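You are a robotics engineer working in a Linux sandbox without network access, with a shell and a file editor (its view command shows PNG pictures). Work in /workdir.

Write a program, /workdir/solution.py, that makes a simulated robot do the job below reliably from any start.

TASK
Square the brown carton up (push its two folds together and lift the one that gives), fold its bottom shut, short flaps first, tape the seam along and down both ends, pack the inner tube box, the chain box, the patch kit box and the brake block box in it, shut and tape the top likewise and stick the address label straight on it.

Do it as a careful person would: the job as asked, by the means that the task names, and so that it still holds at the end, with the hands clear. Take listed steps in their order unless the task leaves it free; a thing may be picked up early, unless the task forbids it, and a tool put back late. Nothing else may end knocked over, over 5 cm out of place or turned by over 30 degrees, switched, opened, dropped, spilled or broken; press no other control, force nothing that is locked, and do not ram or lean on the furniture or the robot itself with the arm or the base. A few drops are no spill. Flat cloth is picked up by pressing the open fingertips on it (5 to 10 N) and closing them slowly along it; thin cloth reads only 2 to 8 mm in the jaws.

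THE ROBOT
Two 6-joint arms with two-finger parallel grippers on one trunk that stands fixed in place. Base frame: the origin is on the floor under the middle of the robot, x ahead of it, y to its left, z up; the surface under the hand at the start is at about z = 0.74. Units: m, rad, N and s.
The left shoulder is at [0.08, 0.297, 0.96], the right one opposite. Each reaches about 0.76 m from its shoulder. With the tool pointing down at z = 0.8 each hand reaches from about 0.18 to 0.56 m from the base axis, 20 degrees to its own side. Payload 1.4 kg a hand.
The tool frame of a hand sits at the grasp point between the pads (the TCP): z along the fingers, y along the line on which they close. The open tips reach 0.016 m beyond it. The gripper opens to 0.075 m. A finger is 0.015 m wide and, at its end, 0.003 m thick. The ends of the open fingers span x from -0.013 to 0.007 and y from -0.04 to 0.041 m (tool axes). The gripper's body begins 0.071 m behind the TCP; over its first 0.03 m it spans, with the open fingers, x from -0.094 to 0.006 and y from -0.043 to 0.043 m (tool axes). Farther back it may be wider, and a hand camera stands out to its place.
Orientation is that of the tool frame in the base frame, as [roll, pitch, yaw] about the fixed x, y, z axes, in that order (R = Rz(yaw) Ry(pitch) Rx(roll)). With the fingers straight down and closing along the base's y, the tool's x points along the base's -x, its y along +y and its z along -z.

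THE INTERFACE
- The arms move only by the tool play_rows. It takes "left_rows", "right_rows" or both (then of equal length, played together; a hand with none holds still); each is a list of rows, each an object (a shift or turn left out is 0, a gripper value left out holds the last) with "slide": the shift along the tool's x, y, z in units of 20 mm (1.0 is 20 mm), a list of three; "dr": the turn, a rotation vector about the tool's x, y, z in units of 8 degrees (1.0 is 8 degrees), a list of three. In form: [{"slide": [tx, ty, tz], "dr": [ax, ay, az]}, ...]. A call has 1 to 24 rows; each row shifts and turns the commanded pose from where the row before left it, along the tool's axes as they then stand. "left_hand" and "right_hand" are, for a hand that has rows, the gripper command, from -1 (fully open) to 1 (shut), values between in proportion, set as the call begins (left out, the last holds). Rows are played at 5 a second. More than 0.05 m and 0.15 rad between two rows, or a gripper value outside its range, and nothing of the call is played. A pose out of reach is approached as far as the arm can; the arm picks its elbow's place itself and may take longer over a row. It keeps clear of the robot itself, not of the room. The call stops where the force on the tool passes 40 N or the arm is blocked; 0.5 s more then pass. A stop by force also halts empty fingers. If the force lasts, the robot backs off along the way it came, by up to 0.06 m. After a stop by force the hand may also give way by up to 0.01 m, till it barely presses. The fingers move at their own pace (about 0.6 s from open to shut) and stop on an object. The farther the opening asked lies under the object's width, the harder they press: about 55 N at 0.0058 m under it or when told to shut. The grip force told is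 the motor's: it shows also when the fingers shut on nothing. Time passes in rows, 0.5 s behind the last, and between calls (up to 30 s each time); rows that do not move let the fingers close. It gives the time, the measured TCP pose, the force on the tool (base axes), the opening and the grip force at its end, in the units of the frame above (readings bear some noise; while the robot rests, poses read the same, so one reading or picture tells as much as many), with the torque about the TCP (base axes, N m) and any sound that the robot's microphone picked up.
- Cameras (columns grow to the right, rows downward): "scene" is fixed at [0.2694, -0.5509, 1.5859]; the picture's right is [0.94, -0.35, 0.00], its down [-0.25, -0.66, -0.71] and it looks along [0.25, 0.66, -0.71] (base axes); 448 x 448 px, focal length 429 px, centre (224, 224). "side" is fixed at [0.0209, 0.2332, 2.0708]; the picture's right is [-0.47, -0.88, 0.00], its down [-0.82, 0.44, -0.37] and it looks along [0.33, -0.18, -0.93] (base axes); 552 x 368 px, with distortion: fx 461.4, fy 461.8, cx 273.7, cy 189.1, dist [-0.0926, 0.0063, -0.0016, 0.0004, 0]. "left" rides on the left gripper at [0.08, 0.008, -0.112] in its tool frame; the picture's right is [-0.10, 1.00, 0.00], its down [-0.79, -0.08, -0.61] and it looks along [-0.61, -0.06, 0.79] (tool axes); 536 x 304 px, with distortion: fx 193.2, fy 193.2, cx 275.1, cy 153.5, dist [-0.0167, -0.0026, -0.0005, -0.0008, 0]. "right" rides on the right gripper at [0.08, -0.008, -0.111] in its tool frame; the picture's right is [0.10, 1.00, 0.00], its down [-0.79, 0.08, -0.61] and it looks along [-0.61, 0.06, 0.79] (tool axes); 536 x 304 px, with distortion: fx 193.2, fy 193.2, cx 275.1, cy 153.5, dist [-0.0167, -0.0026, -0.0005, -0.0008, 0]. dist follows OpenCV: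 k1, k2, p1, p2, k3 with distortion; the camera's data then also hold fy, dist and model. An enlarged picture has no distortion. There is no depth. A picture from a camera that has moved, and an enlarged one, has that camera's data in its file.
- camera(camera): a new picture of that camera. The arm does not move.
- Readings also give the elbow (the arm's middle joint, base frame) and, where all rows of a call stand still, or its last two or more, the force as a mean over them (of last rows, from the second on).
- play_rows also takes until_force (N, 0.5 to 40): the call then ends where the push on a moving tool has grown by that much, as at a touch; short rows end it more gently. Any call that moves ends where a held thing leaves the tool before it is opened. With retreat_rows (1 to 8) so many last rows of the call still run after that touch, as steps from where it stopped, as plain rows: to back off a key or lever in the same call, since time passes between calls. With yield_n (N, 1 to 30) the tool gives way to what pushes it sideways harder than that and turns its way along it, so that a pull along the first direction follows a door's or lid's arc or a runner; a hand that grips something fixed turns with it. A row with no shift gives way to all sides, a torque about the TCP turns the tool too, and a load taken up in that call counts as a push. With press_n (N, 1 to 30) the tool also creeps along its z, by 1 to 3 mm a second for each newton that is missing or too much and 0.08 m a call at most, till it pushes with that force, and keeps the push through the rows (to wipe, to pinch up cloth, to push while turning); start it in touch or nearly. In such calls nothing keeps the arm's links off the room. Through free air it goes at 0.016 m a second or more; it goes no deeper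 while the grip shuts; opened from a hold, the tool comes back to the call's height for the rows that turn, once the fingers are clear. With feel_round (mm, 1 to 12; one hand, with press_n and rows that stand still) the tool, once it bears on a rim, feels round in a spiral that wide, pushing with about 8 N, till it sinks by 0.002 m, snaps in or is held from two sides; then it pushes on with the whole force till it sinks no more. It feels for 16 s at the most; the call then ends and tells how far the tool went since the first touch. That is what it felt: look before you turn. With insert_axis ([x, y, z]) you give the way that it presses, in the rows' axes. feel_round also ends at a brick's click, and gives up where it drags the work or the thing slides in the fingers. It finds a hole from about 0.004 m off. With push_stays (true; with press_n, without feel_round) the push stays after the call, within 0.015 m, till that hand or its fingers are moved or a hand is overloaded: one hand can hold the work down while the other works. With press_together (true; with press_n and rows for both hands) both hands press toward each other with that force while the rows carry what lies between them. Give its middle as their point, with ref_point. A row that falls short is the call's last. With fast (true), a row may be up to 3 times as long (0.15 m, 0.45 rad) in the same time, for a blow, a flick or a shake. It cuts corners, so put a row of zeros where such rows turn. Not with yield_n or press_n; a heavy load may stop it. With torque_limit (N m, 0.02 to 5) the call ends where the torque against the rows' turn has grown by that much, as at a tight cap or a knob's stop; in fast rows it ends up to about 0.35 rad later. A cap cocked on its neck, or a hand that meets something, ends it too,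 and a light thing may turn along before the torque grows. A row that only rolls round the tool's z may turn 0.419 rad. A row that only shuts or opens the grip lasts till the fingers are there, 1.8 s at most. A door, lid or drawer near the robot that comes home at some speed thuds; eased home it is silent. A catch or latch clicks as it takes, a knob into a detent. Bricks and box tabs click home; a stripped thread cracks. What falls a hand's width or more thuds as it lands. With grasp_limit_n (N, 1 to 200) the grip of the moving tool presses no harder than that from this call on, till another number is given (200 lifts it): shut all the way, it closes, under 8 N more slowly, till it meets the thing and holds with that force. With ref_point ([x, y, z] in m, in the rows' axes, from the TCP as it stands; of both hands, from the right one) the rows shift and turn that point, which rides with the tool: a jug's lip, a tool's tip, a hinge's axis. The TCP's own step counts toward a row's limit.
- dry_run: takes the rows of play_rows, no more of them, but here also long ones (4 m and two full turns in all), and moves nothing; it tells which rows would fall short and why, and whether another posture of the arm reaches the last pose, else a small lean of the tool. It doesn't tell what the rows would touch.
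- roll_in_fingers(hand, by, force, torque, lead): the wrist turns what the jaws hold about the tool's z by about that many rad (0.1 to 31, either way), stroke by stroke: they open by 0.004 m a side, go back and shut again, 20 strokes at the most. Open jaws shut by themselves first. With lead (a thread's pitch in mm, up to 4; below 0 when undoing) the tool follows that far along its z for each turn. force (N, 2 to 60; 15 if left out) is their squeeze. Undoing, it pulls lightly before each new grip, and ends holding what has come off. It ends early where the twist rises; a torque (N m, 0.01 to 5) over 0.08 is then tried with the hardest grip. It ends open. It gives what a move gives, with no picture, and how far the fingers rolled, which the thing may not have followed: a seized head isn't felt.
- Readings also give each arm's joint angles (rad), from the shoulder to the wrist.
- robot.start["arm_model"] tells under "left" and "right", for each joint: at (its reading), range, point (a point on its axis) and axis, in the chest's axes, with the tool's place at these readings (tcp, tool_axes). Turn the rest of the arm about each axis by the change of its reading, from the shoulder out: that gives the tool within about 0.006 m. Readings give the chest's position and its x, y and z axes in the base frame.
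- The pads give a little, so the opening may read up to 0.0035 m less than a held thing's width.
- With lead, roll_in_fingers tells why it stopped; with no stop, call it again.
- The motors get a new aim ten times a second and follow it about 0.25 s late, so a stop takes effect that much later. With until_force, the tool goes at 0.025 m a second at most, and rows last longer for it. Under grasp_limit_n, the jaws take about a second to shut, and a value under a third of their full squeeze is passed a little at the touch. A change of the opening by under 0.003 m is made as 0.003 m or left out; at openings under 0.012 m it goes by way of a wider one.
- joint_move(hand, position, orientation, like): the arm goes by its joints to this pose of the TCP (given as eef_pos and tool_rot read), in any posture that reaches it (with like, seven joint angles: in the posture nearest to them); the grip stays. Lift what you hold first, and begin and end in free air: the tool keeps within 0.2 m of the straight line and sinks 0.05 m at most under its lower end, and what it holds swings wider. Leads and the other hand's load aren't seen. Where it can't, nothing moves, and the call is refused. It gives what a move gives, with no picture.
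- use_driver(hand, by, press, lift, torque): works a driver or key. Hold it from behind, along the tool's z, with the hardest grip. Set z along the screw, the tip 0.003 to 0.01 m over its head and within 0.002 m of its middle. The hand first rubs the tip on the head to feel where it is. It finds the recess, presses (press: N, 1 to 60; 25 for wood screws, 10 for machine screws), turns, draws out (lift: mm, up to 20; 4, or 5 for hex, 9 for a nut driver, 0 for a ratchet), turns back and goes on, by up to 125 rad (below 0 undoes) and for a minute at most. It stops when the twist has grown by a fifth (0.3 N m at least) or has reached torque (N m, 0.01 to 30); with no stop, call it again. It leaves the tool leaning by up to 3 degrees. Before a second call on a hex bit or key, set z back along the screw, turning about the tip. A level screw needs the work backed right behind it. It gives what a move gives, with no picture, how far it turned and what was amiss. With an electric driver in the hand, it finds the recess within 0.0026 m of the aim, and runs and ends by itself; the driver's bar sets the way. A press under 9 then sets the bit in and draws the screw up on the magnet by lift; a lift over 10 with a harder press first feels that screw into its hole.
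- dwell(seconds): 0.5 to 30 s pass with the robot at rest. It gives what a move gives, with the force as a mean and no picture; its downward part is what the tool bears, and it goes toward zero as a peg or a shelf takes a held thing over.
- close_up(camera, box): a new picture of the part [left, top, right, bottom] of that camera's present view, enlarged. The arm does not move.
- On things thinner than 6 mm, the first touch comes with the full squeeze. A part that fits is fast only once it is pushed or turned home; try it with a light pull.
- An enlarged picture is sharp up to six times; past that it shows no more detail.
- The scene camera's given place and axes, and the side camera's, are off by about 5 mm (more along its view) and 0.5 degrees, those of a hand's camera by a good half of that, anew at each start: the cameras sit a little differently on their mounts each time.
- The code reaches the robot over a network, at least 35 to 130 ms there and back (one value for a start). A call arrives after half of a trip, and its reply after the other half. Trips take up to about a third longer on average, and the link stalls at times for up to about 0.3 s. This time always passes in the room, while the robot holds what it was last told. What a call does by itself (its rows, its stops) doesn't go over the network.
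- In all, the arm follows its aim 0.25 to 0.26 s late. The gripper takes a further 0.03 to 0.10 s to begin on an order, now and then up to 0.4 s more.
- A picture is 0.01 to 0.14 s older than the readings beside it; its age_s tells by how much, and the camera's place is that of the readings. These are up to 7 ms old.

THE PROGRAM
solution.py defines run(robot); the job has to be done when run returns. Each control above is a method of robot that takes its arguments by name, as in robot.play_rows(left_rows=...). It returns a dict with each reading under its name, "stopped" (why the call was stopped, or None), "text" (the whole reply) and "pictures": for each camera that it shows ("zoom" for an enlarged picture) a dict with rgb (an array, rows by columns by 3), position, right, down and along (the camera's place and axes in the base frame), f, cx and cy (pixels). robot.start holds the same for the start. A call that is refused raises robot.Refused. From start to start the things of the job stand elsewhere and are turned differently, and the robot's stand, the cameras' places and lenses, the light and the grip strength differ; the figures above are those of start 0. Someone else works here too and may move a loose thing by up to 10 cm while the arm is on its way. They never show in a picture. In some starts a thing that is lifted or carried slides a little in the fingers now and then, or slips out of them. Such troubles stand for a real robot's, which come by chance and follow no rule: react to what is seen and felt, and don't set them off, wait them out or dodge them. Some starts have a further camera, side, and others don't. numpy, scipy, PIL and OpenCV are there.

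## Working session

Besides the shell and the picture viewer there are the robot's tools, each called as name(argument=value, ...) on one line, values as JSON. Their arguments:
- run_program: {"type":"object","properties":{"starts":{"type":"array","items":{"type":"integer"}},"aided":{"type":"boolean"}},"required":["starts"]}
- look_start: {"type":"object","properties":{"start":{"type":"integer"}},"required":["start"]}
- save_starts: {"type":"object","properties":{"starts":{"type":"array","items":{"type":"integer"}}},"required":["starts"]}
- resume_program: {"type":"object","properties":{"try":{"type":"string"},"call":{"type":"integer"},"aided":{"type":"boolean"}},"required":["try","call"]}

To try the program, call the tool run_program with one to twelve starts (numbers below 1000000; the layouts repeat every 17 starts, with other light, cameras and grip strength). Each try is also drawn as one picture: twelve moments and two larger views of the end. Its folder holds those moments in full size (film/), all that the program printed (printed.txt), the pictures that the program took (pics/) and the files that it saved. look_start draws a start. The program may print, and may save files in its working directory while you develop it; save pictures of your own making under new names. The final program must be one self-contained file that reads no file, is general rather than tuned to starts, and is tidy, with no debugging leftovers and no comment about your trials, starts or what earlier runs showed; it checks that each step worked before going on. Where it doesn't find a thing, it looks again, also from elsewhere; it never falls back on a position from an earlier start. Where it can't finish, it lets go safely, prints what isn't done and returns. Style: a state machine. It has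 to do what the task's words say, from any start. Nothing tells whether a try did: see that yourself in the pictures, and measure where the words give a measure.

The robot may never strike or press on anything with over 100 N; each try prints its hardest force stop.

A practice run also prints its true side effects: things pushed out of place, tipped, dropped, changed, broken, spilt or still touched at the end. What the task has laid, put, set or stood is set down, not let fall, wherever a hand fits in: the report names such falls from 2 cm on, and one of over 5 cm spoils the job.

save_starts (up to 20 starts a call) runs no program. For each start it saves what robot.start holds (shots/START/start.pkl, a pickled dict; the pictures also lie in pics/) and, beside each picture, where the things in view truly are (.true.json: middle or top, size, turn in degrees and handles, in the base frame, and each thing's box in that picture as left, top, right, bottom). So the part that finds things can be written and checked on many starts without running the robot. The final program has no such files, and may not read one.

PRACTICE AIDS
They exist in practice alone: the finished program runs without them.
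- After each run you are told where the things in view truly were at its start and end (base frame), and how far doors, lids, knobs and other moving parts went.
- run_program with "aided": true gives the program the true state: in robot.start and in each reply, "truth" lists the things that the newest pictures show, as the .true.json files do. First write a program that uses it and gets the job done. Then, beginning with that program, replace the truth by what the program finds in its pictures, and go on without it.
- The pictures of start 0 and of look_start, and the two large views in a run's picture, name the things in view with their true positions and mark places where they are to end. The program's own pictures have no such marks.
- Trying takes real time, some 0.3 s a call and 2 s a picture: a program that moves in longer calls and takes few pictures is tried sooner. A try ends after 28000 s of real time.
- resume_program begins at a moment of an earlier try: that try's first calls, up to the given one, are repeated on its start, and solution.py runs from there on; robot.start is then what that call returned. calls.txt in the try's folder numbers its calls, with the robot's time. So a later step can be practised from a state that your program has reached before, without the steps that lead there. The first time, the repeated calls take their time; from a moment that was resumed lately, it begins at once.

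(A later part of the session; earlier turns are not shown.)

```bash
cd /workdir; cat src/30_plan.py src/40_motion.py
```

```text
# ---------------------------------------------------------------- posture planning

def clearance(centres, radii, blocks, others=None):
    """The least gap, less each block's margin, from a stack of sphere sets to blocks and other spheres."""
    least = np.full(centres.shape[:-2], 1.0)
    flat = centres.reshape(-1, 3).astype(np.float32)
    for block in blocks:
        outside = np.abs((flat - np.float32(block.centre)) @ np.float32(block.axes)) - np.float32(block.half)
        x, y, z = outside.T
        gap = np.sqrt(np.maximum(x, 0) ** 2 + np.maximum(y, 0) ** 2 + np.maximum(z, 0) ** 2)
        gap += np.minimum(np.maximum(np.maximum(x, y), z), 0)
        least = np.minimum(least, (gap.reshape(centres.shape[:-1]) - radii).min(-1) - block.margin)
    if others is not None:
        places, sizes = np.float32(others[0]), np.float32(others[1])
        square = dot(flat, flat)[:, None] - 2 * flat @ places.T + dot(places, places)
        gap = (np.sqrt(np.maximum(square, 0)) - sizes).min(-1)
        least = np.minimum(least, (gap.reshape(centres.shape[:-1]) - radii).min(-1))
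    return least


def room_of(arm, q, command, blocks, others, opening=None):
    """An arm's clearance as it truly stands, and as the robot reckons it from its commands."""
    true, radii = arm.spheres(q, opening)
    told = arm.spheres(command, opening)[0] - arm.shift
    return np.minimum(clearance(true, radii, blocks, others and (others.true, others.radii + 0.01)),
                      clearance(told, radii, TRUNK, others and (others.told, others.radii + 0.015)))


def all_attitudes():
    """Tool frames spread over every direction from straight down to a little over level."""
    frames = []
    for lean in range(0, 106, 15):
        count = max(1, round(24 * np.sin(lean * DEG)))
        toward, roll = grid(np.arange(count) * 360 / count, np.arange(0, 360, 20))
        frames.append(turn(UP, toward) @ turn(LEFT, -lean) @ turn(UP, roll) @ DOWN)
    return np.concatenate(frames)


ATTITUDES = all_attitudes()
STEEP = ATTITUDES[ATTITUDES[:, 2, 2] < -0.85]
UNFIT = 50.0    # a plan that costs this much breaks a joint stop or runs into something

Sweep = namedtuple('Sweep', 'true told radii')
Stage = namedtuple('Stage', 'aims blocks cost others', defaults=(0.0, None))
Stage.__doc__ = 'One waypoint: a stack of aims to choose from, the obstacles then, and a cost for each aim.'


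def touch_aims(point, direction, attitudes=ATTITUDES, force=0.0):
    """Aims that put the leading corner of the shut fingertips on a point, pushing along a direction."""
    corner = TIP_CORNERS[np.argmax(direction @ attitudes @ TIP_CORNERS.T, -1)]
    return Aim(point, attitudes, corner, force * direction)


def placed(aims, frame):
    """Aims that are given in a thing's own frame, in the base frame."""
    return Aim(frame.centre + aims.point @ frame.axes.T, frame.axes @ aims.axes, aims.at, aims.force @ frame.axes.T)


def carried(aim, old, new):
    """An aim that has gone along with a thing from its old pose to its new one."""
    return placed(Aim((aim.point - old.centre) @ old.axes, old.axes.T @ aim.axes, aim.at, aim.force @ old.axes), new)


def pick(aims, index):
    count = max(len(aims.axes) if aims.axes.ndim == 3 else 1, len(np.atleast_2d(aims.point)))
    return Aim(*(np.broadcast_to(part, (count,) + shape)[index]
                 for part, shape in zip(aims, ((3,), (3, 3), (3,), (3,)))))


def stack(aims):
    return Aim(*map(np.array, zip(*aims)))


def sweep_of(arm, q, command, opening=None):
    (true, radii), (told, _) = arm.spheres(q, opening), arm.spheres(command, opening)
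    return Sweep(true.reshape(-1, 3), told.reshape(-1, 3) - arm.shift, np.resize(radii, true.size // 3))


def swept(arm, aims, opening=None):
    """The spheres of an arm at all these aims together."""
    return sweep_of(arm, arm.solve(stack(aims)), arm.command_for(stack(aims)), opening)


def posture_costs(arm, stage, opening=None):
    """The joints for each aim of a stage, and a cost that grows near stops and obstacles."""
    q, command = np.atleast_2d(arm.solve(stage.aims), arm.command_for(stage.aims))
    slack = joint_slack(command)
    cost = 15 * np.maximum(0.3 - slack, 0) ** 2 + UNFIT * (slack < 0.03) + stage.cost
    worth = np.argsort(cost)[:max(20, np.sum(cost < UNFIT))]
    gap = np.full(len(q), -0.05)
    gap[worth] = room_of(arm, q[worth], command[worth], stage.blocks, stage.others, opening)
    return q, cost + 4000 * np.maximum(0.015 - gap, 0) ** 2 + UNFIT * (gap < 0)


def way_cost(arm, aims, blocks, opening=None, others=None):
    costs = posture_costs(arm, Stage(stack(aims), blocks, 0, others), opening)[1]
    return costs.max() + costs.mean()


def choose(arm, stages, opening=None, rigid=False):
    """The cheapest smooth run of aims, one from each stage (if rigid, the same one), and its cost."""
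    solved = [posture_costs(arm, stage, opening) for stage in stages]
    if rigid:
        costs = np.array(np.broadcast_arrays(*(cost for _, cost in solved)))
        total = costs.max(0) + costs.mean(0)
        return [pick(stage.aims, total.argmin()) for stage in stages], total.min()
    kept = [np.argsort(cost)[:400] for _, cost in solved]
    total, came_from = solved[0][1][kept[0]], []
    for i in range(1, len(stages)):
        before, after = solved[i - 1][0][kept[i - 1]], solved[i][0][kept[i]]
        change = dot(before, before)[:, None] - 2 * before @ after.T + dot(after, after)
        options = total[:, None] + 3 * change + 6 * change ** 2
        came_from.append(options.argmin(0))
        total = options.min(0) + solved[i][1][kept[i]]
    route = [total.argmin()]
    for links in came_from[::-1]:
        route.insert(0, links[route[0]])
    return [pick(stage.aims, keep[i]) for stage, keep, i in zip(stages, kept, route)], total.min()


def best_of(plans, what):
    """The cheapest of some (plan, cost) pairs, provided that it can be carried out."""
    plan, cost = min(plans, key=lambda pair: pair[1])
    if cost >= UNFIT:
        raise Trouble(f'no posture serves to {what}')
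    return plan


def search(options, rate, enough, most=30):
    """Rate (option, cost) pairs further, cheapest first, until one adds little enough; give the best pair."""
    best = (None, np.inf)
    for option, cost in sorted(options, key=lambda pair: pair[1])[:most]:
        if best[1] <= cost + enough or best[0] and cost >= UNFIT:
            break
        plan, more = rate(option)
        best = min(best, (plan, cost + more), key=lambda pair: pair[1])
    return best


def find_route(arm, start, goal, blocks, others):
    """Joint vectors that lead through free air from one posture to another."""
    def room(q):
        return room_of(arm, q, q - arm.offset, blocks, others)

    def free(a, b, count=13):
        """Whether the straight way in joint space keeps its distance; less will do near an end that has less."""
        a, b = np.broadcast_arrays(a, b)
        part = np.linspace(0, 1, count)
        gaps = room(a[..., None, :] + (b - a)[..., None, :] * part[:, None])
        span = norm((b - a) * LEVERS)[..., None]
        needed = [np.maximum(gap + 0.06 * away, np.minimum(gap + 0.3 * away, 0.004)) - 0.002
                  for gap, away in ((gaps[..., :1], span * part), (gaps[..., -1:], span * (1 - part)))]
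        return np.all(gaps >= np.minimum(0.012, np.minimum(*needed)), -1)

    def routes():
        yield [goal]
        random = np.random.default_rng(0)
        for spread in (0.03, 0.07, 0.14, 0.22):
            stops = start + (goal - start) * random.beta(0.6, 0.6, (500, 1)) + random.normal(0, spread, (500, 6)) / LEVERS
            stops = stops[joint_slack(arm.reading_for(stops)) > 0.1]
            stops = stops[(room(stops) > 0.02) & (stops[:, 1:4].sum(1) > 0.3)][:150]
            stops = stops[np.argsort(norm((stops - start) * LEVERS) + norm((stops - goal) * LEVERS))]
            from_start, to_goal = free(start, stops), free(stops, goal)
            yield from ([stop, goal] for stop in stops[from_start & to_goal])
            for first in stops[from_start][:12]:
                yield from ([first, second, goal] for second in stops[to_goal][:25][free(first, stops[to_goal][:25])][:3])

    for route in routes():
        if all(free(a, b, 3 + int(norm((b - a) * LEVERS) / 0.003)) for a, b in zip([start] + route, route)):
            return route
    raise Trouble(f'the {arm.name} arm has no free way')


# ---------------------------------------------------------------- motion

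def shifted(aim, shift, force=ZERO):
    return aim._replace(point=aim.point + shift, force=force)


def blend(a, b, part):
    """The aim that lies this part of the way from a to b, with b's tool point going straight."""
    start = a.point + a.axes @ (b.at - a.at)
    return Aim(start + (b.point - start) * part, a.axes @ rotation(rotation_vector(a.axes.T @ b.axes) * part),
               b.at, a.force + (b.force - a.force) * part)


class Hands:
    """Turns aims in true coordinates into rows for the robot, and keeps track of the replies."""

    def __init__(self, robot):
        self.robot = robot
        self.left, self.right = self.arms = Arm('left'), Arm('right')
        self.reply = None
        self.note(robot.start)
        for arm in self.arms:
            self.restart(arm)

    def other(self, arm):
        return self.right if arm is self.left else self.left

    def note(self, reply):
        self.reply = reply
        for arm in self.arms:
            axes = Rotation.from_euler('xyz', reply[arm.name + '_tool_rot']).as_matrix()
            arm.read = arm.joints(np.array(reply[arm.name + '_eef_pos']), axes)

    def width(self, arm):
        return self.reply[arm.name + '_gripper_width']

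    @staticmethod
    def restart(arm):
        """Take the measured pose as the commanded one, as the robot does after a stop."""
        arm.sent = arm.wanted = arm.read
        arm.aim = arm.measured()
        arm.lead, arm.trim = np.zeros(6), np.zeros(6)

    def hold_still(self, arm):
        """Command the pose that the arm has come to, since after a fault the last command is not known."""
        with suppress(self.robot.Refused):
            self.note(self.robot.joint_move(hand=arm.name, position=list(self.reply[arm.name + '_eef_pos']),
                                            orientation=list(self.reply[arm.name + '_tool_rot'])))
        self.restart(arm)

    @staticmethod
    def row(arm, aim):
        """The row that takes an arm on to the next aim."""
        wanted = arm.command_for(aim)
        arm.trim = arm.trim * np.exp(-np.abs(wanted + arm.trim - arm.wanted).max() / 0.5)
        wanted = wanted + arm.trim
        arm.lead = np.clip(arm.lead + 5 * (wanted - arm.wanted), -LEAD, LEAD)
        sent = np.clip(wanted + arm.lead, LOWER + 0.01, UPPER - 0.01)
        old, new = arm.chain(arm.sent), arm.chain(sent)
        arm.aim, arm.wanted, arm.sent = aim, wanted, sent
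        return {'slide': ((new.position - old.position) @ old.axes / 0.02).tolist(),
                'dr': (rotation_vector(old.axes.T @ new.axes) / (8 * DEG)).tolist()}

    def move(self, paths, step=0.025, grip=None, rest=0, **options):
        """Take the arms through their aims side by side, at most `step` metres a row."""
        grip = grip or {}
        paths = {arm: path if isinstance(path, list) else [path] for arm, path in paths.items()}
        paths = {**{arm: [arm.aim] for arm in grip}, **paths}
        ways = {arm: [arm.aim] for arm in paths}
        for i in range(max(map(len, paths.values()))):
            goals = {arm: path[min(i, len(path) - 1)] for arm, path in paths.items()}
            count = 1
            for arm, goal in goals.items():
                old = arm.chain(arm.command_for(ways[arm][-1]) if i else arm.sent)
                new = arm.chain(arm.command_for(goal) + (0 if i else arm.trim + arm.lead))
                angle = norm(rotation_vector(old.axes.T @ new.axes))
                count = max(count, int(np.ceil(max(norm(new.position - old.position) / step,
                                                   angle / min(0.085, 7 * step)))))
            for arm, goal in goals.items():
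                ways[arm] += [blend(ways[arm][-1], goal, k / count) for k in range(1, count + 1)]
        ways = {arm: way[1:] + way[-1:] * rest for arm, way in ways.items()}
        for arm, opening in grip.items():
            arm.opening = opening
            options[arm.name + '_hand'] = float(np.clip(1 - 2 * opening / OPEN, -1, 1))
        for first in range(0, max(map(len, ways.values())), 24):
            rows = {arm.name + '_rows': [self.row(arm, aim) for aim in way[first:first + 24]]
                    for arm, way in ways.items()}
            try:
                self.note(self.robot.play_rows(**rows, **options))
                fault = self.reply['stopped'] or ('out of reach' in self.reply['text'] and 'out of reach')
            except self.robot.Refused as refusal:
                fault = refusal
            if fault:
                for arm in self.arms:
                    self.hold_still(arm)
                raise (Slip if 'left the tool' in str(fault) else Trouble)(f'a move was cut short: {fault}')

    def settle(self, *arms, within=0.0015, tries=3):
        """Trim away what friction has left between the aim and the tool, except along its push."""
        for _ in range(tries):
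            unsettled = []
            for arm in arms:
                q = arm.solve(arm.aim)
                levers = arm.levers(q, arm.aim.at)
                error = q - arm.true_joints(arm.read) + SAG * (levers @ arm.aim.force + arm.load_torque(q))
                if arm.aim.force.any():
                    along = levers @ arm.aim.force
                    error -= along / STIFFNESS * (along @ error) / (along @ (along / STIFFNESS))
                if norm(error @ levers) > within or np.abs(error).max() > 10 * within:
                    arm.trim = arm.trim + 0.8 * np.clip(error, -0.04, 0.04)
                    unsettled.append(arm)
            if not unsettled:
                return
            self.move({arm: arm.aim for arm in unsettled})

    def grip(self, arm, opening, force=200):
        """Open or shut the jaws where they are, and give the width that they come to."""
        self.move({}, grip={arm: opening}, rest=3 if force == 200 else 7, grasp_limit_n=force)
        return self.width(arm)

    def feel_table(self, aims):
        """Set shut fingertips on the table; give, for each hand, by how much its height reads too great."""
        def lowest(aim):
            return (aim.point + (TIP_CORNERS - aim.at) @ aim.axes.T)[:, 2].min() - TABLE

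        aims = {arm: shifted(aim, -lowest(aim) * UP) for arm, aim in aims.items()}
        self.move({arm: [shifted(aim, 0.006 * UP), shifted(aim, -0.003 * UP, -3 * UP), shifted(aim, -0.002 * UP, -UP)]
                   for arm, aim in aims.items()}, step=0.008)
        return {arm: lowest(arm.measured()) for arm in aims}

    def feel_ahead(self, arm, direction, reach):
        """Creep along a direction until the tool stays behind its aim; give how far it got."""
        start = arm.aim
        for way in np.arange(0.004, reach, 0.002):
            self.move({arm: shifted(start, way * direction)})
            reached = (arm.measured(start.at).point - start.point) @ direction
            if way - reached > 0.004:
                return reached
        raise Trouble(f'the {arm.name} hand met nothing')

    def draw_back(self, arm, point, blocks):
        """Ease a hand that is close to something back along its fingers, and away from a point."""
        if clearance(*arm.spheres(arm.true_joints(arm.read)), blocks) < 0.015:
            away = 0.015 * unit(arm.aim.point - point) + 0.01 * UP - 0.035 * arm.aim.axes[:, 2] * (len(arm.cargo) == 0)
            self.move({arm: [shifted(arm.aim, ZERO), shifted(arm.aim, away)]}, step=0.01)

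    def spheres_of_other(self, arm):
        other = self.other(arm)
        return sweep_of(other, other.true_joints(other.read), other.sent)

    def travel(self, arm, goal, blocks, opening=None, rest=0):
        """Take one arm through free air to an aim; the jaws narrow before it sets out, or widen when it is there."""
        if opening is not None and opening < arm.opening:
            self.grip(arm, opening)
        q, path = arm.solve(arm.aim), []
        if room_of(arm, arm.solve(goal), arm.command_for(goal), [], self.spheres_of_other(arm)) < -0.008:
            raise Trouble(f'the {arm.name} arm would run into the robot')
        for stop in find_route(arm, q, arm.solve(goal), blocks, self.spheres_of_other(arm)):
            count = int(np.ceil(np.abs(stop - q).max() / 0.17 + 1e-9))
            path += [arm.aim_of(q + (stop - q) * k / count) for k in range(1, count + 1)]
            q = stop
        if norm(arm.command_for(goal) - arm.command_for(arm.aim)) > 1e-4:
            self.move({arm: path[:-1] + [goal]}, step=0.04, rest=rest)
        if opening is not None and opening > arm.opening:
            self.grip(arm, opening)
```

```bash
cd /workdir; cat src/35_holds.py
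```

```text
# ---------------------------------------------------------------- holds and pushes
# Each plan gives the aims of one hand through one piece of work, and their cost.

ASTRIDE = 0.04      # the opening of the jaws that take the carton past square
FIRST_BEND = 65     # how far the first long flap is bent by the jaws, degrees
SEAM_SPOT = 0.07    # where the left hand holds the seam, from its middle


def jaws_along(closing, leans, side_leans=(0,)):
    """Tool frames that close along a level direction and lean about it, with a cost for tipping sideways."""
    lean, side_lean, flip = grid(leans, side_leans, (-1, 1))
    z = turn(np.cross(UP, closing), side_lean) @ turn(closing, lean) @ -UP
    return axes_from(z, np.cross(closing, z) * flip[:, None]), 0.1 * np.abs(side_lean)


def flat_frame(carton):
    """On the table under the middle of the wall that the carton lies on, with x toward the left fold."""
    lowest = min((carton.wall(side).centre for side in LONG_SIDES), key=lambda centre: centre[2])
    return Block(vec(*lowest[:2], TABLE), axes_from(UP, carton.along()), ZERO)


def opened(carton, corner):
    """The lying carton at another corner angle, with the wall that it lies on left in place."""
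    other = carton.changed(corner=corner)
    return other.changed(other.centre + flat_frame(carton).centre - flat_frame(other).centre).resting()


def sprung_back(carton):
    """The carton as it is likely to be once nothing holds it."""
    if not carton.upper_end():
        return opened(carton, max(2, carton.corner - 60))
    end = carton.upper_end()
    free = LONG_SIDES if min(carton.flaps[side, end] for side in LONG_SIDES) > 60 else range(4)
    return carton.changed(flaps={(side, end): 0.56 * carton.flaps[side, end] for side in free})


def tilted(carton, angle):
    """The flat carton lifted at its right fold as a whole."""
    fold = flat_frame(carton).centre + LENGTH / 2 * carton.along()
    tilt = turn(np.cross(UP, carton.along()), angle)
    return carton.changed(fold + tilt @ (carton.centre - fold), tilt @ carton.axes)


def fold_aim(arm, carton, spot, corner, squeeze=0.0, back=0.0, above=0.0):
    """Shut fingertips on this hand's fold of the carton, as it opens to a corner angle."""
    left_fold = vec(LENGTH / 2, 0, BOARD)
    right_fold = vec(-LENGTH / 2 - WIDTH * np.cos(corner * DEG), 0, BOARD + WIDTH * np.sin(corner * DEG))
    push, inward = squeeze * unit(left_fold - right_fold), -arm.side * AHEAD
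    point, push, lean = (left_fold, -push[0] * AHEAD, 52 if corner > 93 else 35) if arm.side > 0 else (right_fold, push, 24)
    point = point - back * inward + above * UP + spot * LEFT
    axes = axes_from(inward * np.sin(lean * DEG) - UP * np.cos(lean * DEG), LEFT)
    return placed(Aim(point, axes, touch_aims(point, inward, axes).at * vec(0, 1, 1), push), flat_frame(carton))


def astride_aim(arm, carton, spot, corner, press=0.0, back=0.0, above=0.0):
    """Open jaws astride the upper right fold: one fingertip on the top wall, the other behind the right wall."""
    depth = ASTRIDE * np.sin(24 * DEG) - BOARD
    inside = min(0.003, (depth * np.cos(corner * DEG) - BOARD) / np.sin(corner * DEG))
    aim = fold_aim(arm, carton, spot, corner, 0, back - inside, above - depth)
    return aim._replace(at=TIP - ASTRIDE / 2 * LEFT, force=-press * UP)


def fold_spot(world, arms, carton, creep=0.0):
    """Where along the folds the hands have most room, if the carton creeps so far to the left as it opens; and the cost."""
    crept = carton.changed(carton.centre + creep * carton.along())

    def cost(arm, pose, spot):
        way = [fold_aim(arm, pose, spot, *moment) for moment in ((pose.corner, 0, 0.012), (pose.corner, 20), (90, 3))]
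        way.append(fold_aim(arm, pose, spot, 108, 2) if arm.side > 0 else astride_aim(arm, pose, spot, 137, 5))
        return way_cost(arm, way, world.clutter(), 0) + 300 * spot ** 2

    if not (world.has_room_for(carton, creep / 2) and world.has_room_for(opened(crept, 135), creep / 2)):
        return None, UNFIT
    return min(((spot, cost(arms[0], crept, spot) + cost(arms[1], carton, spot)) for spot in np.linspace(-0.03, 0.03, 5)),
               key=lambda pair: pair[1])


def drag_plan(arm, point, start, goal, blocks, press, rise=0.0):
    """Shut fingertips that come down on a point of a thing, draw it to a goal and lift off."""
    way, down = carried(Aim(point, LEVEL), start, goal).point - point, -press * UP
    drag = down + 0.45 * press * way / max(norm(way), 0.005)
    moments = [(start, rise + 0.03, ZERO), (start, 0, ZERO), (start, 0, down), (start, 0, drag), (goal, 0, drag),
               (goal, 0, down / 2), (goal, 0, ZERO), (goal, rise + 0.05, ZERO)]
    return choose(arm, [Stage(shifted(carried(touch_aims(point, -UP, STEEP), start, pose), above * UP, force),
                              blocks, 2 * (1 + STEEP[:, 2, 2])) for pose, above, force in moments], 0, rigid=True)


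def tipping(carton, goal, tip):
    """The poses of a carton that is lifted a little, tipped about its long axis and set down at a goal."""
    poses = [carton.toward(goal, part) for part in np.linspace(0, 1, 10)]
    poses = [pose.tipped(tip * i / 9).resting(0.012) for i, pose in enumerate(poses)]
    return [carton] + poses + [poses[-1].resting(-0.002)]


def squeeze_plan(world, arm, poses):
    """Shut fingertips on a short wall, from before the touch through the carton's poses to after it.

    They hold best when they meet the wall at a slant, with the back of one finger toward it.
    """
    carton = poses[0]
    wall = carton.wall(carton.side_of(arm))
    inward, normal = unit(carton.centre - wall.centre) @ carton.axes, -wall.axes[:, 0] @ carton.axes
    lean, toward, roll = grid((56, 60), np.arange(0, 360, 5), np.arange(0, 360, 5))
    axes = axes_from(normal, UP) @ turn(UP, toward) @ turn(LEFT, lean) @ turn(UP, roll)
    axes = axes[np.abs(axes[:, :, 0] @ normal + 0.05) < 0.2]
    balance = np.average([block.centre for block in carton.blocks()], 0,
                         [block.half.prod() for block in carton.blocks()])
    point = (wall.centre + BOARD / 2 * wall.axes[:, 0] + balance - 2 * carton.centre) @ carton.axes
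    point += 0.02 * (normal - inward)   # toward the sharper corner, so that the squeeze squares the carton
    moments = [(carton, 0.025, 0), (carton, 0, 0)] + [(pose, 0, 8) for pose in poses]
    moments += [(poses[-1], 0, 0), (poses[-1], 0.025, 0)]
    return choose(arm, [Stage(placed(touch_aims(point - gap * inward, inward, axes, force), pose), world.around())
                        for pose, gap, force in moments], 0, rigid=True)


def short_flap_plan(world, arm, carton, side, reach, others=None):
    """Shut fingertips that fold a short flap in and past level, keeping to their half of the carton."""
    end, out = carton.upper_end(), unit(carton.wall(side).centre - carton.centre)
    start, stages = carton.flaps[side, end], []
    angles = [start - 20, *(start + (90 - start) * vec(0, 0.11, 0.22, 0.33, 0.5, 0.67, 0.83, 1))]
    angles += [102, 112 if end == BOTTOM else 105, 102]
    for angle in angles:
        bent = carton.changed(flaps={(k, end): max(angle, carton.flaps[k, end]) for k in SHORT_SIDES})
        bent = bent.squared() if angle > 25 else bent
        face = bent.flap(side, end).axes[:, 0]
        point = carton.hinge(side, end) + reach * (UP * np.cos(angle * DEG) - out * np.sin(angle * DEG))
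        lean = np.arccos(np.clip(-ATTITUDES[:, :, 2] @ face, -1, 1)) / DEG
        axes = ATTITUDES[(lean < 70) & ((lean > 50) & (np.abs(ATTITUDES[:, :, 0] @ face) < 0.3) | (angle > 25))]
        blocks = world.around() + [bent.wall(k)._replace(margin=0.004) for k in range(4)]
        blocks += [bent.flap(k, end)._replace(margin=-0.01 if k == side or bent.flaps[k, end] > 80 else 0.004)
                   for k in range(4)]
        blocks.append(Block(carton.centre - 0.2 * out, axes_from(UP, out), vec(0.2, 0.25, 0.6), 0.008))
        stages.append(Stage(touch_aims(point + BOARD / 2 * face, -face, axes, np.clip(angle - start, 0, 20) / 5),
                            blocks, 0.3 * (-axes[:, :, 2] @ face) * (angle < 60)))
    return choose(arm, stages[:-1] + [stages[-1]._replace(others=others)], 0)


def span_plan(world, arm, carton, away):
    """Open jaws that take the left short flap down and then hold both, clear of the long flap `away`."""
    side, end = carton.left_side(), carton.upper_end()
    out, stages = unit(carton.wall(side).centre - carton.centre), []
    axes, _ = jaws_along(out, np.arange(-50, 51, 5))
    for angle in (30, 50, 65, 80, 95):
        point = (carton.hinge(side, end) + 0.0725 * (UP * np.cos(angle * DEG) - out * np.sin(angle * DEG))
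                 - 0.039 * out + BOARD / 2 * UP - 0.005 * carton.wall(away).axes[:, 0])
        blocks = world.around() + carton.blocks()[:4]
        blocks += [carton.flap(away, end, max(45 * (angle > 90), carton.flaps[away, end])), carton.flap(4 - away, end)]
        stages.append(Stage(Aim(point, axes, touch_aims(point, -UP, axes).at * vec(1, 0, 1),
                                -UP * np.clip(angle - 60, 0, 30) / 6), blocks))
    return choose(arm, stages, OPEN, rigid=True)


def pinch_plan(world, arm, poses, side, others=None, leave=0.05):
    """Jaws that come down over a standing flap, go with it through the carton's poses and draw off it again."""
    flaps = [pose.flap(side, pose.upper_end()) for pose in poses]
    spot, lean, flip = grid(np.linspace(-1, 1, 7) * (flaps[0].half[1] - 0.012), np.arange(-80, 81, 5), (-1, 1))
    z = turn(AHEAD, lean) @ -UP
    axes, stages = axes_from(z, np.cross(AHEAD, z) * flip[:, None]), []
    for i, back in [(0, 0.05)] + [(i, 0) for i in range(len(poses))] + [(-1, leave)]:
        blocks = [block._replace(margin=-0.003) for block in poses[i].blocks()]
        blocks.append(flaps[i]._replace(half=flaps[i].half + back * AHEAD))
        stages.append(Stage(placed(Aim((0.018 + back) * UP + spot[:, None] * LEFT, axes), flaps[i]),
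                            world.around() + blocks, 0, others))
    return choose(arm, stages, 0.014, rigid=True)


def bend_plan(world, arm, carton, side, angles, others, leave=0.05):
    return pinch_plan(world, arm, [carton.bent([side], angle) for angle in angles], side, others, leave)


def truing_plan(world, arms, carton, goal):
    """Both hands on the short flaps of the standing tube, which they draw to a goal and a little past square."""
    poses = [carton.toward(goal, min(part, 1)).changed(corner=carton.corner + (92 - carton.corner) * part)
             for part in (0, 0.25, 0.5, 0.75, 1, 1.2, 1)]
    ways, total, others = {}, 0, None
    for arm in arms:
        ways[arm], cost = pinch_plan(world, arm, poses, carton.side_of(arm), others)
        total, others = total + cost, swept(arm, ways[arm][-2:], 0.034)
    return ways, total


def seam_plan(world, arm, carton, others, taping):
    """Jaws that bear on both long flaps across the seam and take them down; also their opening at each aim.

    They keep clear of the other arm, first as it holds a flap and then as it comes taping.
    """
    end, lid = carton.upper_end(), carton.lid()
    start = min(carton.flaps[side, end] for side in LONG_SIDES) - 3
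    axes, cost = jaws_along(lid.axes[:, 1], np.arange(-50, 51, 5), (-5, 0, 5))
    cost = cost + 2 * np.maximum(axes[:, 2, 2] + 0.87, 0)
    moments = [(start, 0.05, 0)] + [(start + (68 - start) * part, 0, 5 * part) for part in (0, 0.35, 0.7, 1)]
    stages, openings = [], []
    for angle, above, force in moments + [(80, 0, 5.5), (90, 0, 6)]:
        flaps = [carton.flap(side, end, max(angle, carton.flaps[side, end] - 3)) for side in LONG_SIDES]
        high, low = sorted((flap.centre + flap.axes @ vec(BOARD / 2, 0, 0.019) for flap in flaps), key=lambda p: -p[2])
        across = (low - high) @ lid.axes[:, 1]
        openings.append(min(OPEN, abs(across)))
        point = high + np.sign(across) * openings[-1] / 2 * lid.axes[:, 1] + SEAM_SPOT * lid.axes[:, 0] + above * UP
        push = -force * sum(flap.axes[:, 0] * (angle >= carton.flaps[side, end] - 3) for side, flap in zip(LONG_SIDES, flaps))
        stages.append(Stage(Aim(point, axes, touch_aims(point, -UP, axes).at * vec(1, 0, 1), push * vec(0.5, 0.5, 1)),
                            world.around() + carton.blocks()[:4], cost, taping if angle == 90 else others if angle < 70 else None))
    aims, cost = choose(arm, stages, OPEN, rigid=True)
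    return (aims, openings), cost


def second_bend_plan(world, arm, carton, side, others):
    """The second long flap bent as far as the first one leaves room for, and eased back."""
    start = carton.flaps[side, carton.upper_end()]
    return search([(angle, (68 - angle) / 2) for angle in (68, 63, 58)], lambda angle: bend_plan(
        world, arm, carton, side, [*np.linspace(start, angle, 5), 0.55 * angle], others), 5)


def shutting_cost(world, left, right, carton, first):
    """The cost of all the holds that shut the upper end, with this long flap before the other."""
    side, carton = carton.left_side(), carton.squared()
    span, cost = span_plan(world, left, carton, first)
    spanning = swept(left, span[-1:], OPEN)
    hold, more = bend_plan(world, right, carton.bent(SHORT_SIDES, 92), first, (0, 30, FIRST_BEND), spanning, 0)
    holding, half_shut = swept(right, hold[-1:], 0.022), carton.bent(SHORT_SIDES, 88).bent([first], FIRST_BEND)
    cost += more
    for plan in (lambda: second_bend_plan(world, left, half_shut, 4 - first, holding),
                 lambda: seam_plan(world, left, half_shut.bent([4 - first], 30), holding, None),
                 lambda: short_flap_plan(world, left, carton, side, 0.062),
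                 lambda: short_flap_plan(world, right, carton, 2 - side, 0.052, spanning)):
        cost += plan()[1] if cost < UNFIT else UNFIT
    return cost


def brace_plan(world, arm, lid, others):
    """Shut fingertips that press the carton to the table beside the seam."""
    index, along, across = grid(np.arange(len(STEEP)), (-0.06, -0.02, 0.02, 0.06), (-0.048, 0.048))
    point = lid.centre + np.c_[along, -across] @ lid.axes[:, :2].T
    cost = 3 * np.abs(along - 0.02) + 2 * (1 + STEEP[index, 2, 2])
    return choose(arm, [Stage(touch_aims(point + above * UP, -UP, STEEP[index], force), world.around(), cost, spheres)
                        for above, force, spheres in ((0.03, 0, None), (0, 13, others))], 0, rigid=True)


def gun_hold(lean, flipped):
    """A hold on the gun's handle, in the gun's frame; flipped, the hand camera looks over the roll."""
    along = -0.06 if flipped else 0.001 * lean - 0.082
    return Aim(vec(along, HANDLE[1], -0.002), turn(LEFT, -lean) @ DOWN @ turn(UP, 180 * flipped))


def roller_aim(hold, lid, along, height, slope, ahead=0.0, up=0.0):
    """The gun's roller at a place in the seam's plane, with the gun sloping down to it from its handle."""
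    axes = axes_from(LEFT, -vec(np.cos(slope * DEG), 0, np.sin(slope * DEG))) @ hold.axes
    return placed(Aim(vec(along, 0, height), axes, (ROLLER - hold.point) @ hold.axes, vec(ahead, 0, up)), lid)


# Places of the roller, as (along the seam, over the lid, slope of the gun, push along the seam, push upward).
WALL_RUN, WALL_DEPTH = LENGTH / 2 + BOARD + ROLLER_RADIUS, 0.045
FAR_DEPTH = 0.06    # the tape ends up to two centimetres behind the roller
TAPE_BEFORE = (-WALL_RUN - 0.02, -WALL_DEPTH, 79, 0, 0)
TAPE_UP = [(-WALL_RUN, -WALL_DEPTH, 79, 0, 0), (-WALL_RUN, -WALL_DEPTH, 79, 4, 0), (-WALL_RUN, -0.02, 79, 4, 0)]
TAPE_CLIMB = [(-WALL_RUN + 0.8 * rise, rise - 0.003, 79, 2.5, 0) for rise in np.arange(0, 0.035, 0.006)]
TAPE_OVER = [(-0.108, ROLLER_RADIUS, 79, 1.5, -4), (-0.015, ROLLER_RADIUS, 92, 1, -4.5)]
TAPE_OFF = [(WALL_RUN + 0.012, -0.05, 42, 0, 0), (WALL_RUN + 0.045, -0.02, 56, 0, 0), (WALL_RUN + 0.05, 0.045, 60, 0, 0)]


def tape_along(slope):
    return [(0.03, ROLLER_RADIUS, 70, 1, -4.5), (0.06, ROLLER_RADIUS, 45, 1, -4.5), (0.085, ROLLER_RADIUS, slope, 0.5, -4)]


def tape_round(slope):
    return [(0.108, ROLLER_RADIUS, slope, 0.5, -4), (0.122, 0.0085, slope, 0, -1), (WALL_RUN, -0.005, slope, 0, 0)]


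def tape_down(slope):
    return [(WALL_RUN, -0.009, slope, -4, 0), (WALL_RUN, -FAR_DEPTH, slope + 6, -4, -0.5), (WALL_RUN, -FAR_DEPTH, slope + 6, 0, 0)]


def with_gun(arm, hold):
    loaded = copy(arm)
    loaded.load(hold, GUN_SPHERES, GUN_WEIGHT, ROLL)
    loaded.opening = 0.02
    return loaded


def taping_plan(world, left, right, lid, holds):
    """A hold on the gun and its slope at the far wall, low enough for the left arm to reach over it."""
    options, blocks = [], world.around()
    for hold in holds:
        loaded = with_gun(right, hold)
        start = way_cost(loaded, [roller_aim(hold, lid, *place) for place in [TAPE_BEFORE] + TAPE_UP + TAPE_CLIMB[:4] + TAPE_OVER], blocks)
        for slope in range(-10, 36, 5) if start < UNFIT else (20,):
            way = [roller_aim(hold, lid, *place) for place in tape_along(slope) + tape_round(slope) + tape_down(slope) + TAPE_OFF]
            options.append(((hold, slope, swept(loaded, way[3:9])), start + way_cost(loaded, way, blocks) + 0.02 * abs(slope)))
    return search(options, lambda option: (option[:2], brace_plan(world, left, lid, option[2])[1]), 2.5)


TAPING_HOLDS = [gun_hold(lean, True) for lean in range(-12, 13, 3)]
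GUN_HOLDS = [gun_hold(lean, False) for lean in (0, 10, 20, 30, 40)] + TAPING_HOLDS
GUN_JAWS = 0.055


def grasp_costs(arm, holds, thing, blocks, opening):
    """The cost of each hold on a thing that lies on the table, with the way down to it."""
    return np.max([posture_costs(arm, Stage(shifted(placed(holds, thing), above * UP), blocks), opening)[1]
                   for above in (0, 0.07)], 0)


def gun_costs(world, arm, gun, holds):
    return grasp_costs(arm, stack(holds), gun, world.all_but('gun'), GUN_JAWS)


def gun_aside(world, arm, gun):
    """A place for the gun well to the right and across the arm, where it can be gripped the other way round."""
    here, options = gun_costs(world, arm, gun, GUN_HOLDS), []
    for distance, direction, across in zip(*grid(np.arange(0.33, 0.5, 0.03), range(-70, -10, 5), (70, 82, 94))):
        axes = turn(UP, direction + across)
        centre = arm.base + distance * heading(direction) - axes @ HANDLE
        place = gun._replace(centre=vec(*centre[:2], gun.centre[2]), axes=axes)
        centres, radii = place.centre + GUN_SPHERES[:, :3] @ axes.T, GUN_SPHERES[:, 3]
        if centres[:, 0].min() > world.table_edge + 0.02 and clearance(centres, radii, world.all_but('gun')) > 0.025:
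            cost = np.min(here + gun_costs(world, arm, place, GUN_HOLDS)) + gun_costs(world, arm, place, TAPING_HOLDS).mean()
            options.append((place, cost + 60 * max(centres[:, 1].max() + 0.54, 0) + 3 * apart(place, gun)))
    return best_of(options or [(gun, 0)], 'lay the gun ready')


def box_holds(half):
    """Holds on a box, in its own frame, with the camera on either side."""
    lean, along, about = grid(np.arange(-40, 41, 4), np.linspace(-1, 1, 5) * (half[0] / 3 + 0.002), (0, 180))
    return Aim(np.outer(along, AHEAD) + (half[2] - 0.017) * UP, turn(UP, about) @ turn(LEFT, lean) @ DOWN, TIP)


def jaws_for(box):
    return min(OPEN, 2 * box.half[1] + 0.024)


def hold_costs(arm, box, blocks):
    """The cost of each hold on a box that lies on the table."""
    holds = box_holds(box.half)
    return 40 * np.abs(holds.point[:, 0]) + grasp_costs(arm, holds, box, blocks, jaws_for(box))


def way_in(arm, laid, floor):
    """Aims that bring a held box from over the standing flaps down to where it is laid."""
    def at_height(height):
        return shifted(laid, (TABLE + height - laid.point[..., 2:]) * UP)

    return [shifted(at_height(0.225), 0.05 * arm.side * floor.axes[:, 0]), at_height(0.15), shifted(laid, 0.015 * UP), laid]


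def slot_costs(world, arm, carton, name, holds=None, brush=0.0):
    """For each hold on a box, the cost of laying it in its place, if the hand may brush the carton by so much."""
    holds, names, arm = holds or box_holds(SLOTS[name].half), list(SLOTS), copy(arm)
    arm.unload()
    about = turn(UP, 180 * (holds.axes[:, 0, 0] * arm.side < 0))
    laid = placed(Aim(SLOTS[name].centre + dot(about, holds.point[:, None]), about @ holds.axes, TIP), carton.floor())
    blocks = world.all_but('carton', *names) + [block._replace(margin=-brush) for block in carton.blocks()]
    blocks += [moved(SLOTS[k], ORIGIN, carton.floor()) for k in names[:names.index(name)]]
    return 2 * np.max([posture_costs(arm, Stage(aims, blocks), 2 * SLOTS[name].half[1] + 0.008)[1]
                       for aims in way_in(arm, laid, carton.floor())], 0)


def packer_of(arms, name):
    """Between the standing flaps a hand fits only when it leans, so each hand packs the far half of the carton."""
    return arms[int(SLOTS[name].centre[0] > 0)]


def pack_plan(world, arms, name):
    """The arm and the hold to take a box with; and a better place on the table, if it cannot go straight in."""
    box, packer, blocks = world.things[name], packer_of(arms, name), [TABLE_TOP] + world.all_but(name)
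    inside, here = slot_costs(world, packer, world.carton, name), {arm: hold_costs(arm, box, blocks) for arm in arms}
    options = [(packer, None, here[packer] + inside)]
    for x, y, course in zip(*grid(np.arange(0.24, 0.5, 0.04), np.arange(0.08, 0.34, 0.04), range(0, 180, 30))):
        pose = box._replace(centre=vec(x, y, box.centre[2]), axes=turn(UP, course))
        if options[0][2].min() > 10 and x > world.table_edge + 0.06 and clearance(corners_of(pose), 0, blocks[1:]) > 0.02:
            after = 6 + np.min(hold_costs(packer, pose, blocks) + inside)
            options += [(arm, way_round, after + here[arm] + hold_costs(arm, way_round, blocks))
                        for arm in arms if after + here[arm].min() < min(option[2].min() for option in options)
                        for way_round in (pose, pose._replace(axes=turn(UP, course + 180)))]
    arm, place, costs = min(options, key=lambda option: option[2].min())
    return (arm, pick(box_holds(box.half), costs.argmin()), place), costs.min()


def fetch_plan(world, arm, name):
    """A way to draw a box over the table with the fingertips, to where the jaws can take it; and that place."""
    box, blocks, options = world.things[name], world.all_but(name), []
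    for distance, direction in zip(*grid((0.04, 0.07, 0.1, 0.14), range(0, 360, 20))):
        way = distance * heading(direction)
        goal = box._replace(centre=box.centre + way)
        gap = clearance(np.vstack([corners_of(box) + way * part for part in (0.4, 0.7, 1)]), 0, blocks)
        if goal.centre[0] > world.table_edge + 0.07:
            cost = hold_costs(arm, goal, blocks + [TABLE_TOP]).min() / 2 + 30 * norm(goal.centre - arm.base)
            options.append((goal, cost + 1000 * max(0.01 - gap, 0)))

    def rate(goal):
        way, cost = drag_plan(arm, box.centre + box.half[2] * UP, box, goal, blocks, 3.5)
        return (way, goal), cost

    return search(options, rate, 1)


def free_place(world, arm, name, hold, home):
    """A free place on the table for a held thing, as near to where it came from as can be."""
    places = [home._replace(centre=home.centre + vec(x, y, 0)) for x, y in zip(*grid(*[np.arange(-0.12, 0.13, 0.04)] * 2))]
    return best_of([(place, 50 * apart(place, home) + UNFIT * (place.centre[0] < min(home.centre[0], world.table_edge + 0.07))
                     + way_cost(arm, [placed(hold, place), shifted(placed(hold, place), 0.07 * UP)], world.all_but()))
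                    for place in places], f'put the {name} down')


# Places of the fingertips that hold the label, as (along the label, over it, how far the fingers point down).
LABEL_DOWN = [(0.027, 0.08, 25), (0.027, 0.055, 25), (0.012, 0.035, 28), (0.004, 0.018, 30), (0.002, 0.006, 33)]
LABEL_AWAY = [(0.002, 0.01, 33), (-0.033, 0.02, 33), (-0.1, 0.06, 33)]


def label_hold(slant):
    """A hold on the label's free end, in its own frame, with the fingers at a slant to its length."""
    return Aim(np.multiply.outer(-0.037 - 0.0002 * np.abs(slant), AHEAD), axes_from(heading(slant), -LEFT), TIP)


def label_aim(label, hold, along, height, pitch):
    point = hold.point + np.multiply.outer(along, AHEAD) + np.multiply.outer(height, UP)
    return placed(Aim(point, turn(LEFT, pitch) @ hold.axes, TIP), label)


def label_place(carton):
    """The label in the middle of the nearer flap, with its long side along the seam."""
    return moved(Block(WIDTH / 4 * LEFT, turn(UP, 180), LABEL_HALF), ORIGIN, carton.lid())


def dab_plan(world, arm, label, along, others=None):
    """Shut fingertips that come down on a part of the label, press it and lift off."""
    point = label.centre + along * label.axes[:, 0]
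    return choose(arm, [Stage(touch_aims(point + above * UP, -UP, STEEP, force), world.around(), 2 * (1 + STEEP[:, 2, 2]), others)
                        for above, force in ((0.03, 0), (0, 0), (0, 6), (0, 0), (0.03, 0))], 0, rigid=True)


def laying_plan(world, arms, carton, hold):
    """The way on which the left hand lays the label, with room for the right one to hold it down."""
    (left, right), label = map(copy, arms), label_place(carton)
    left.unload()
    way = [label_aim(label, hold, *place) for place in LABEL_DOWN + LABEL_AWAY]
    blocks = world.around() + [block._replace(margin=-0.005) for block in carton.bent(range(4), 90).blocks()]
    return way, way_cost(left, way, blocks, 0) + dab_plan(world, right, label, 0.035, swept(left, way[4:5], 0))[1]


def peeling_plan(world, arms, carton):
    """A hold with which the label can also be laid, and the way that takes it off the feeder."""
    label, options = world.things['label'], []
    blocks = [TABLE_TOP, world.things['feeder']._replace(margin=-0.008)] + world.all_but('label', 'feeder', 'carton')
    pitch, rise = grid((10, 15, 20, 25, 30, 35), (27, 50, 75))
    for slant in range(-30, 31, 10):
        places = (-0.035, 0), (0, 0), (-0.11 * np.cos(rise * DEG), 0.11 * np.sin(rise * DEG))
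        way, cost = choose(arms[0], [Stage(label_aim(label, label_hold(slant), *place, pitch), blocks + carton.blocks(),
                                           np.abs(pitch - 25) / 20 + rise / 100) for place in places], 0.02, rigid=True)
        options.append(((label_hold(slant), way), cost + abs(slant - 10) / 20))
    return search(options, lambda option: (option, laying_plan(world, arms, carton, option[0])[1]), 3)


def can_work(world, arms, carton, boxes, shut):
    """Whether the work that is left to do on the standing carton can be done where it stands."""
    (left, right), carton = arms, carton.squared().bent(range(4), 0)
    steps = [lambda name=name: slot_costs(world, packer_of(arms, name), carton, name).min() for name in boxes]
    if shut and 'label' in world.things:
        steps += [lambda: peeling_plan(world, arms, carton.bent(range(4), 90))[1]]
    if not shut:
        steps += [lambda: taping_plan(world, left, right, carton.lid(), TAPING_HOLDS)[1],
                  lambda: min(shutting_cost(world, left, right, carton, first) for first in LONG_SIDES)]
    return all(step() < UNFIT for step in steps)
```

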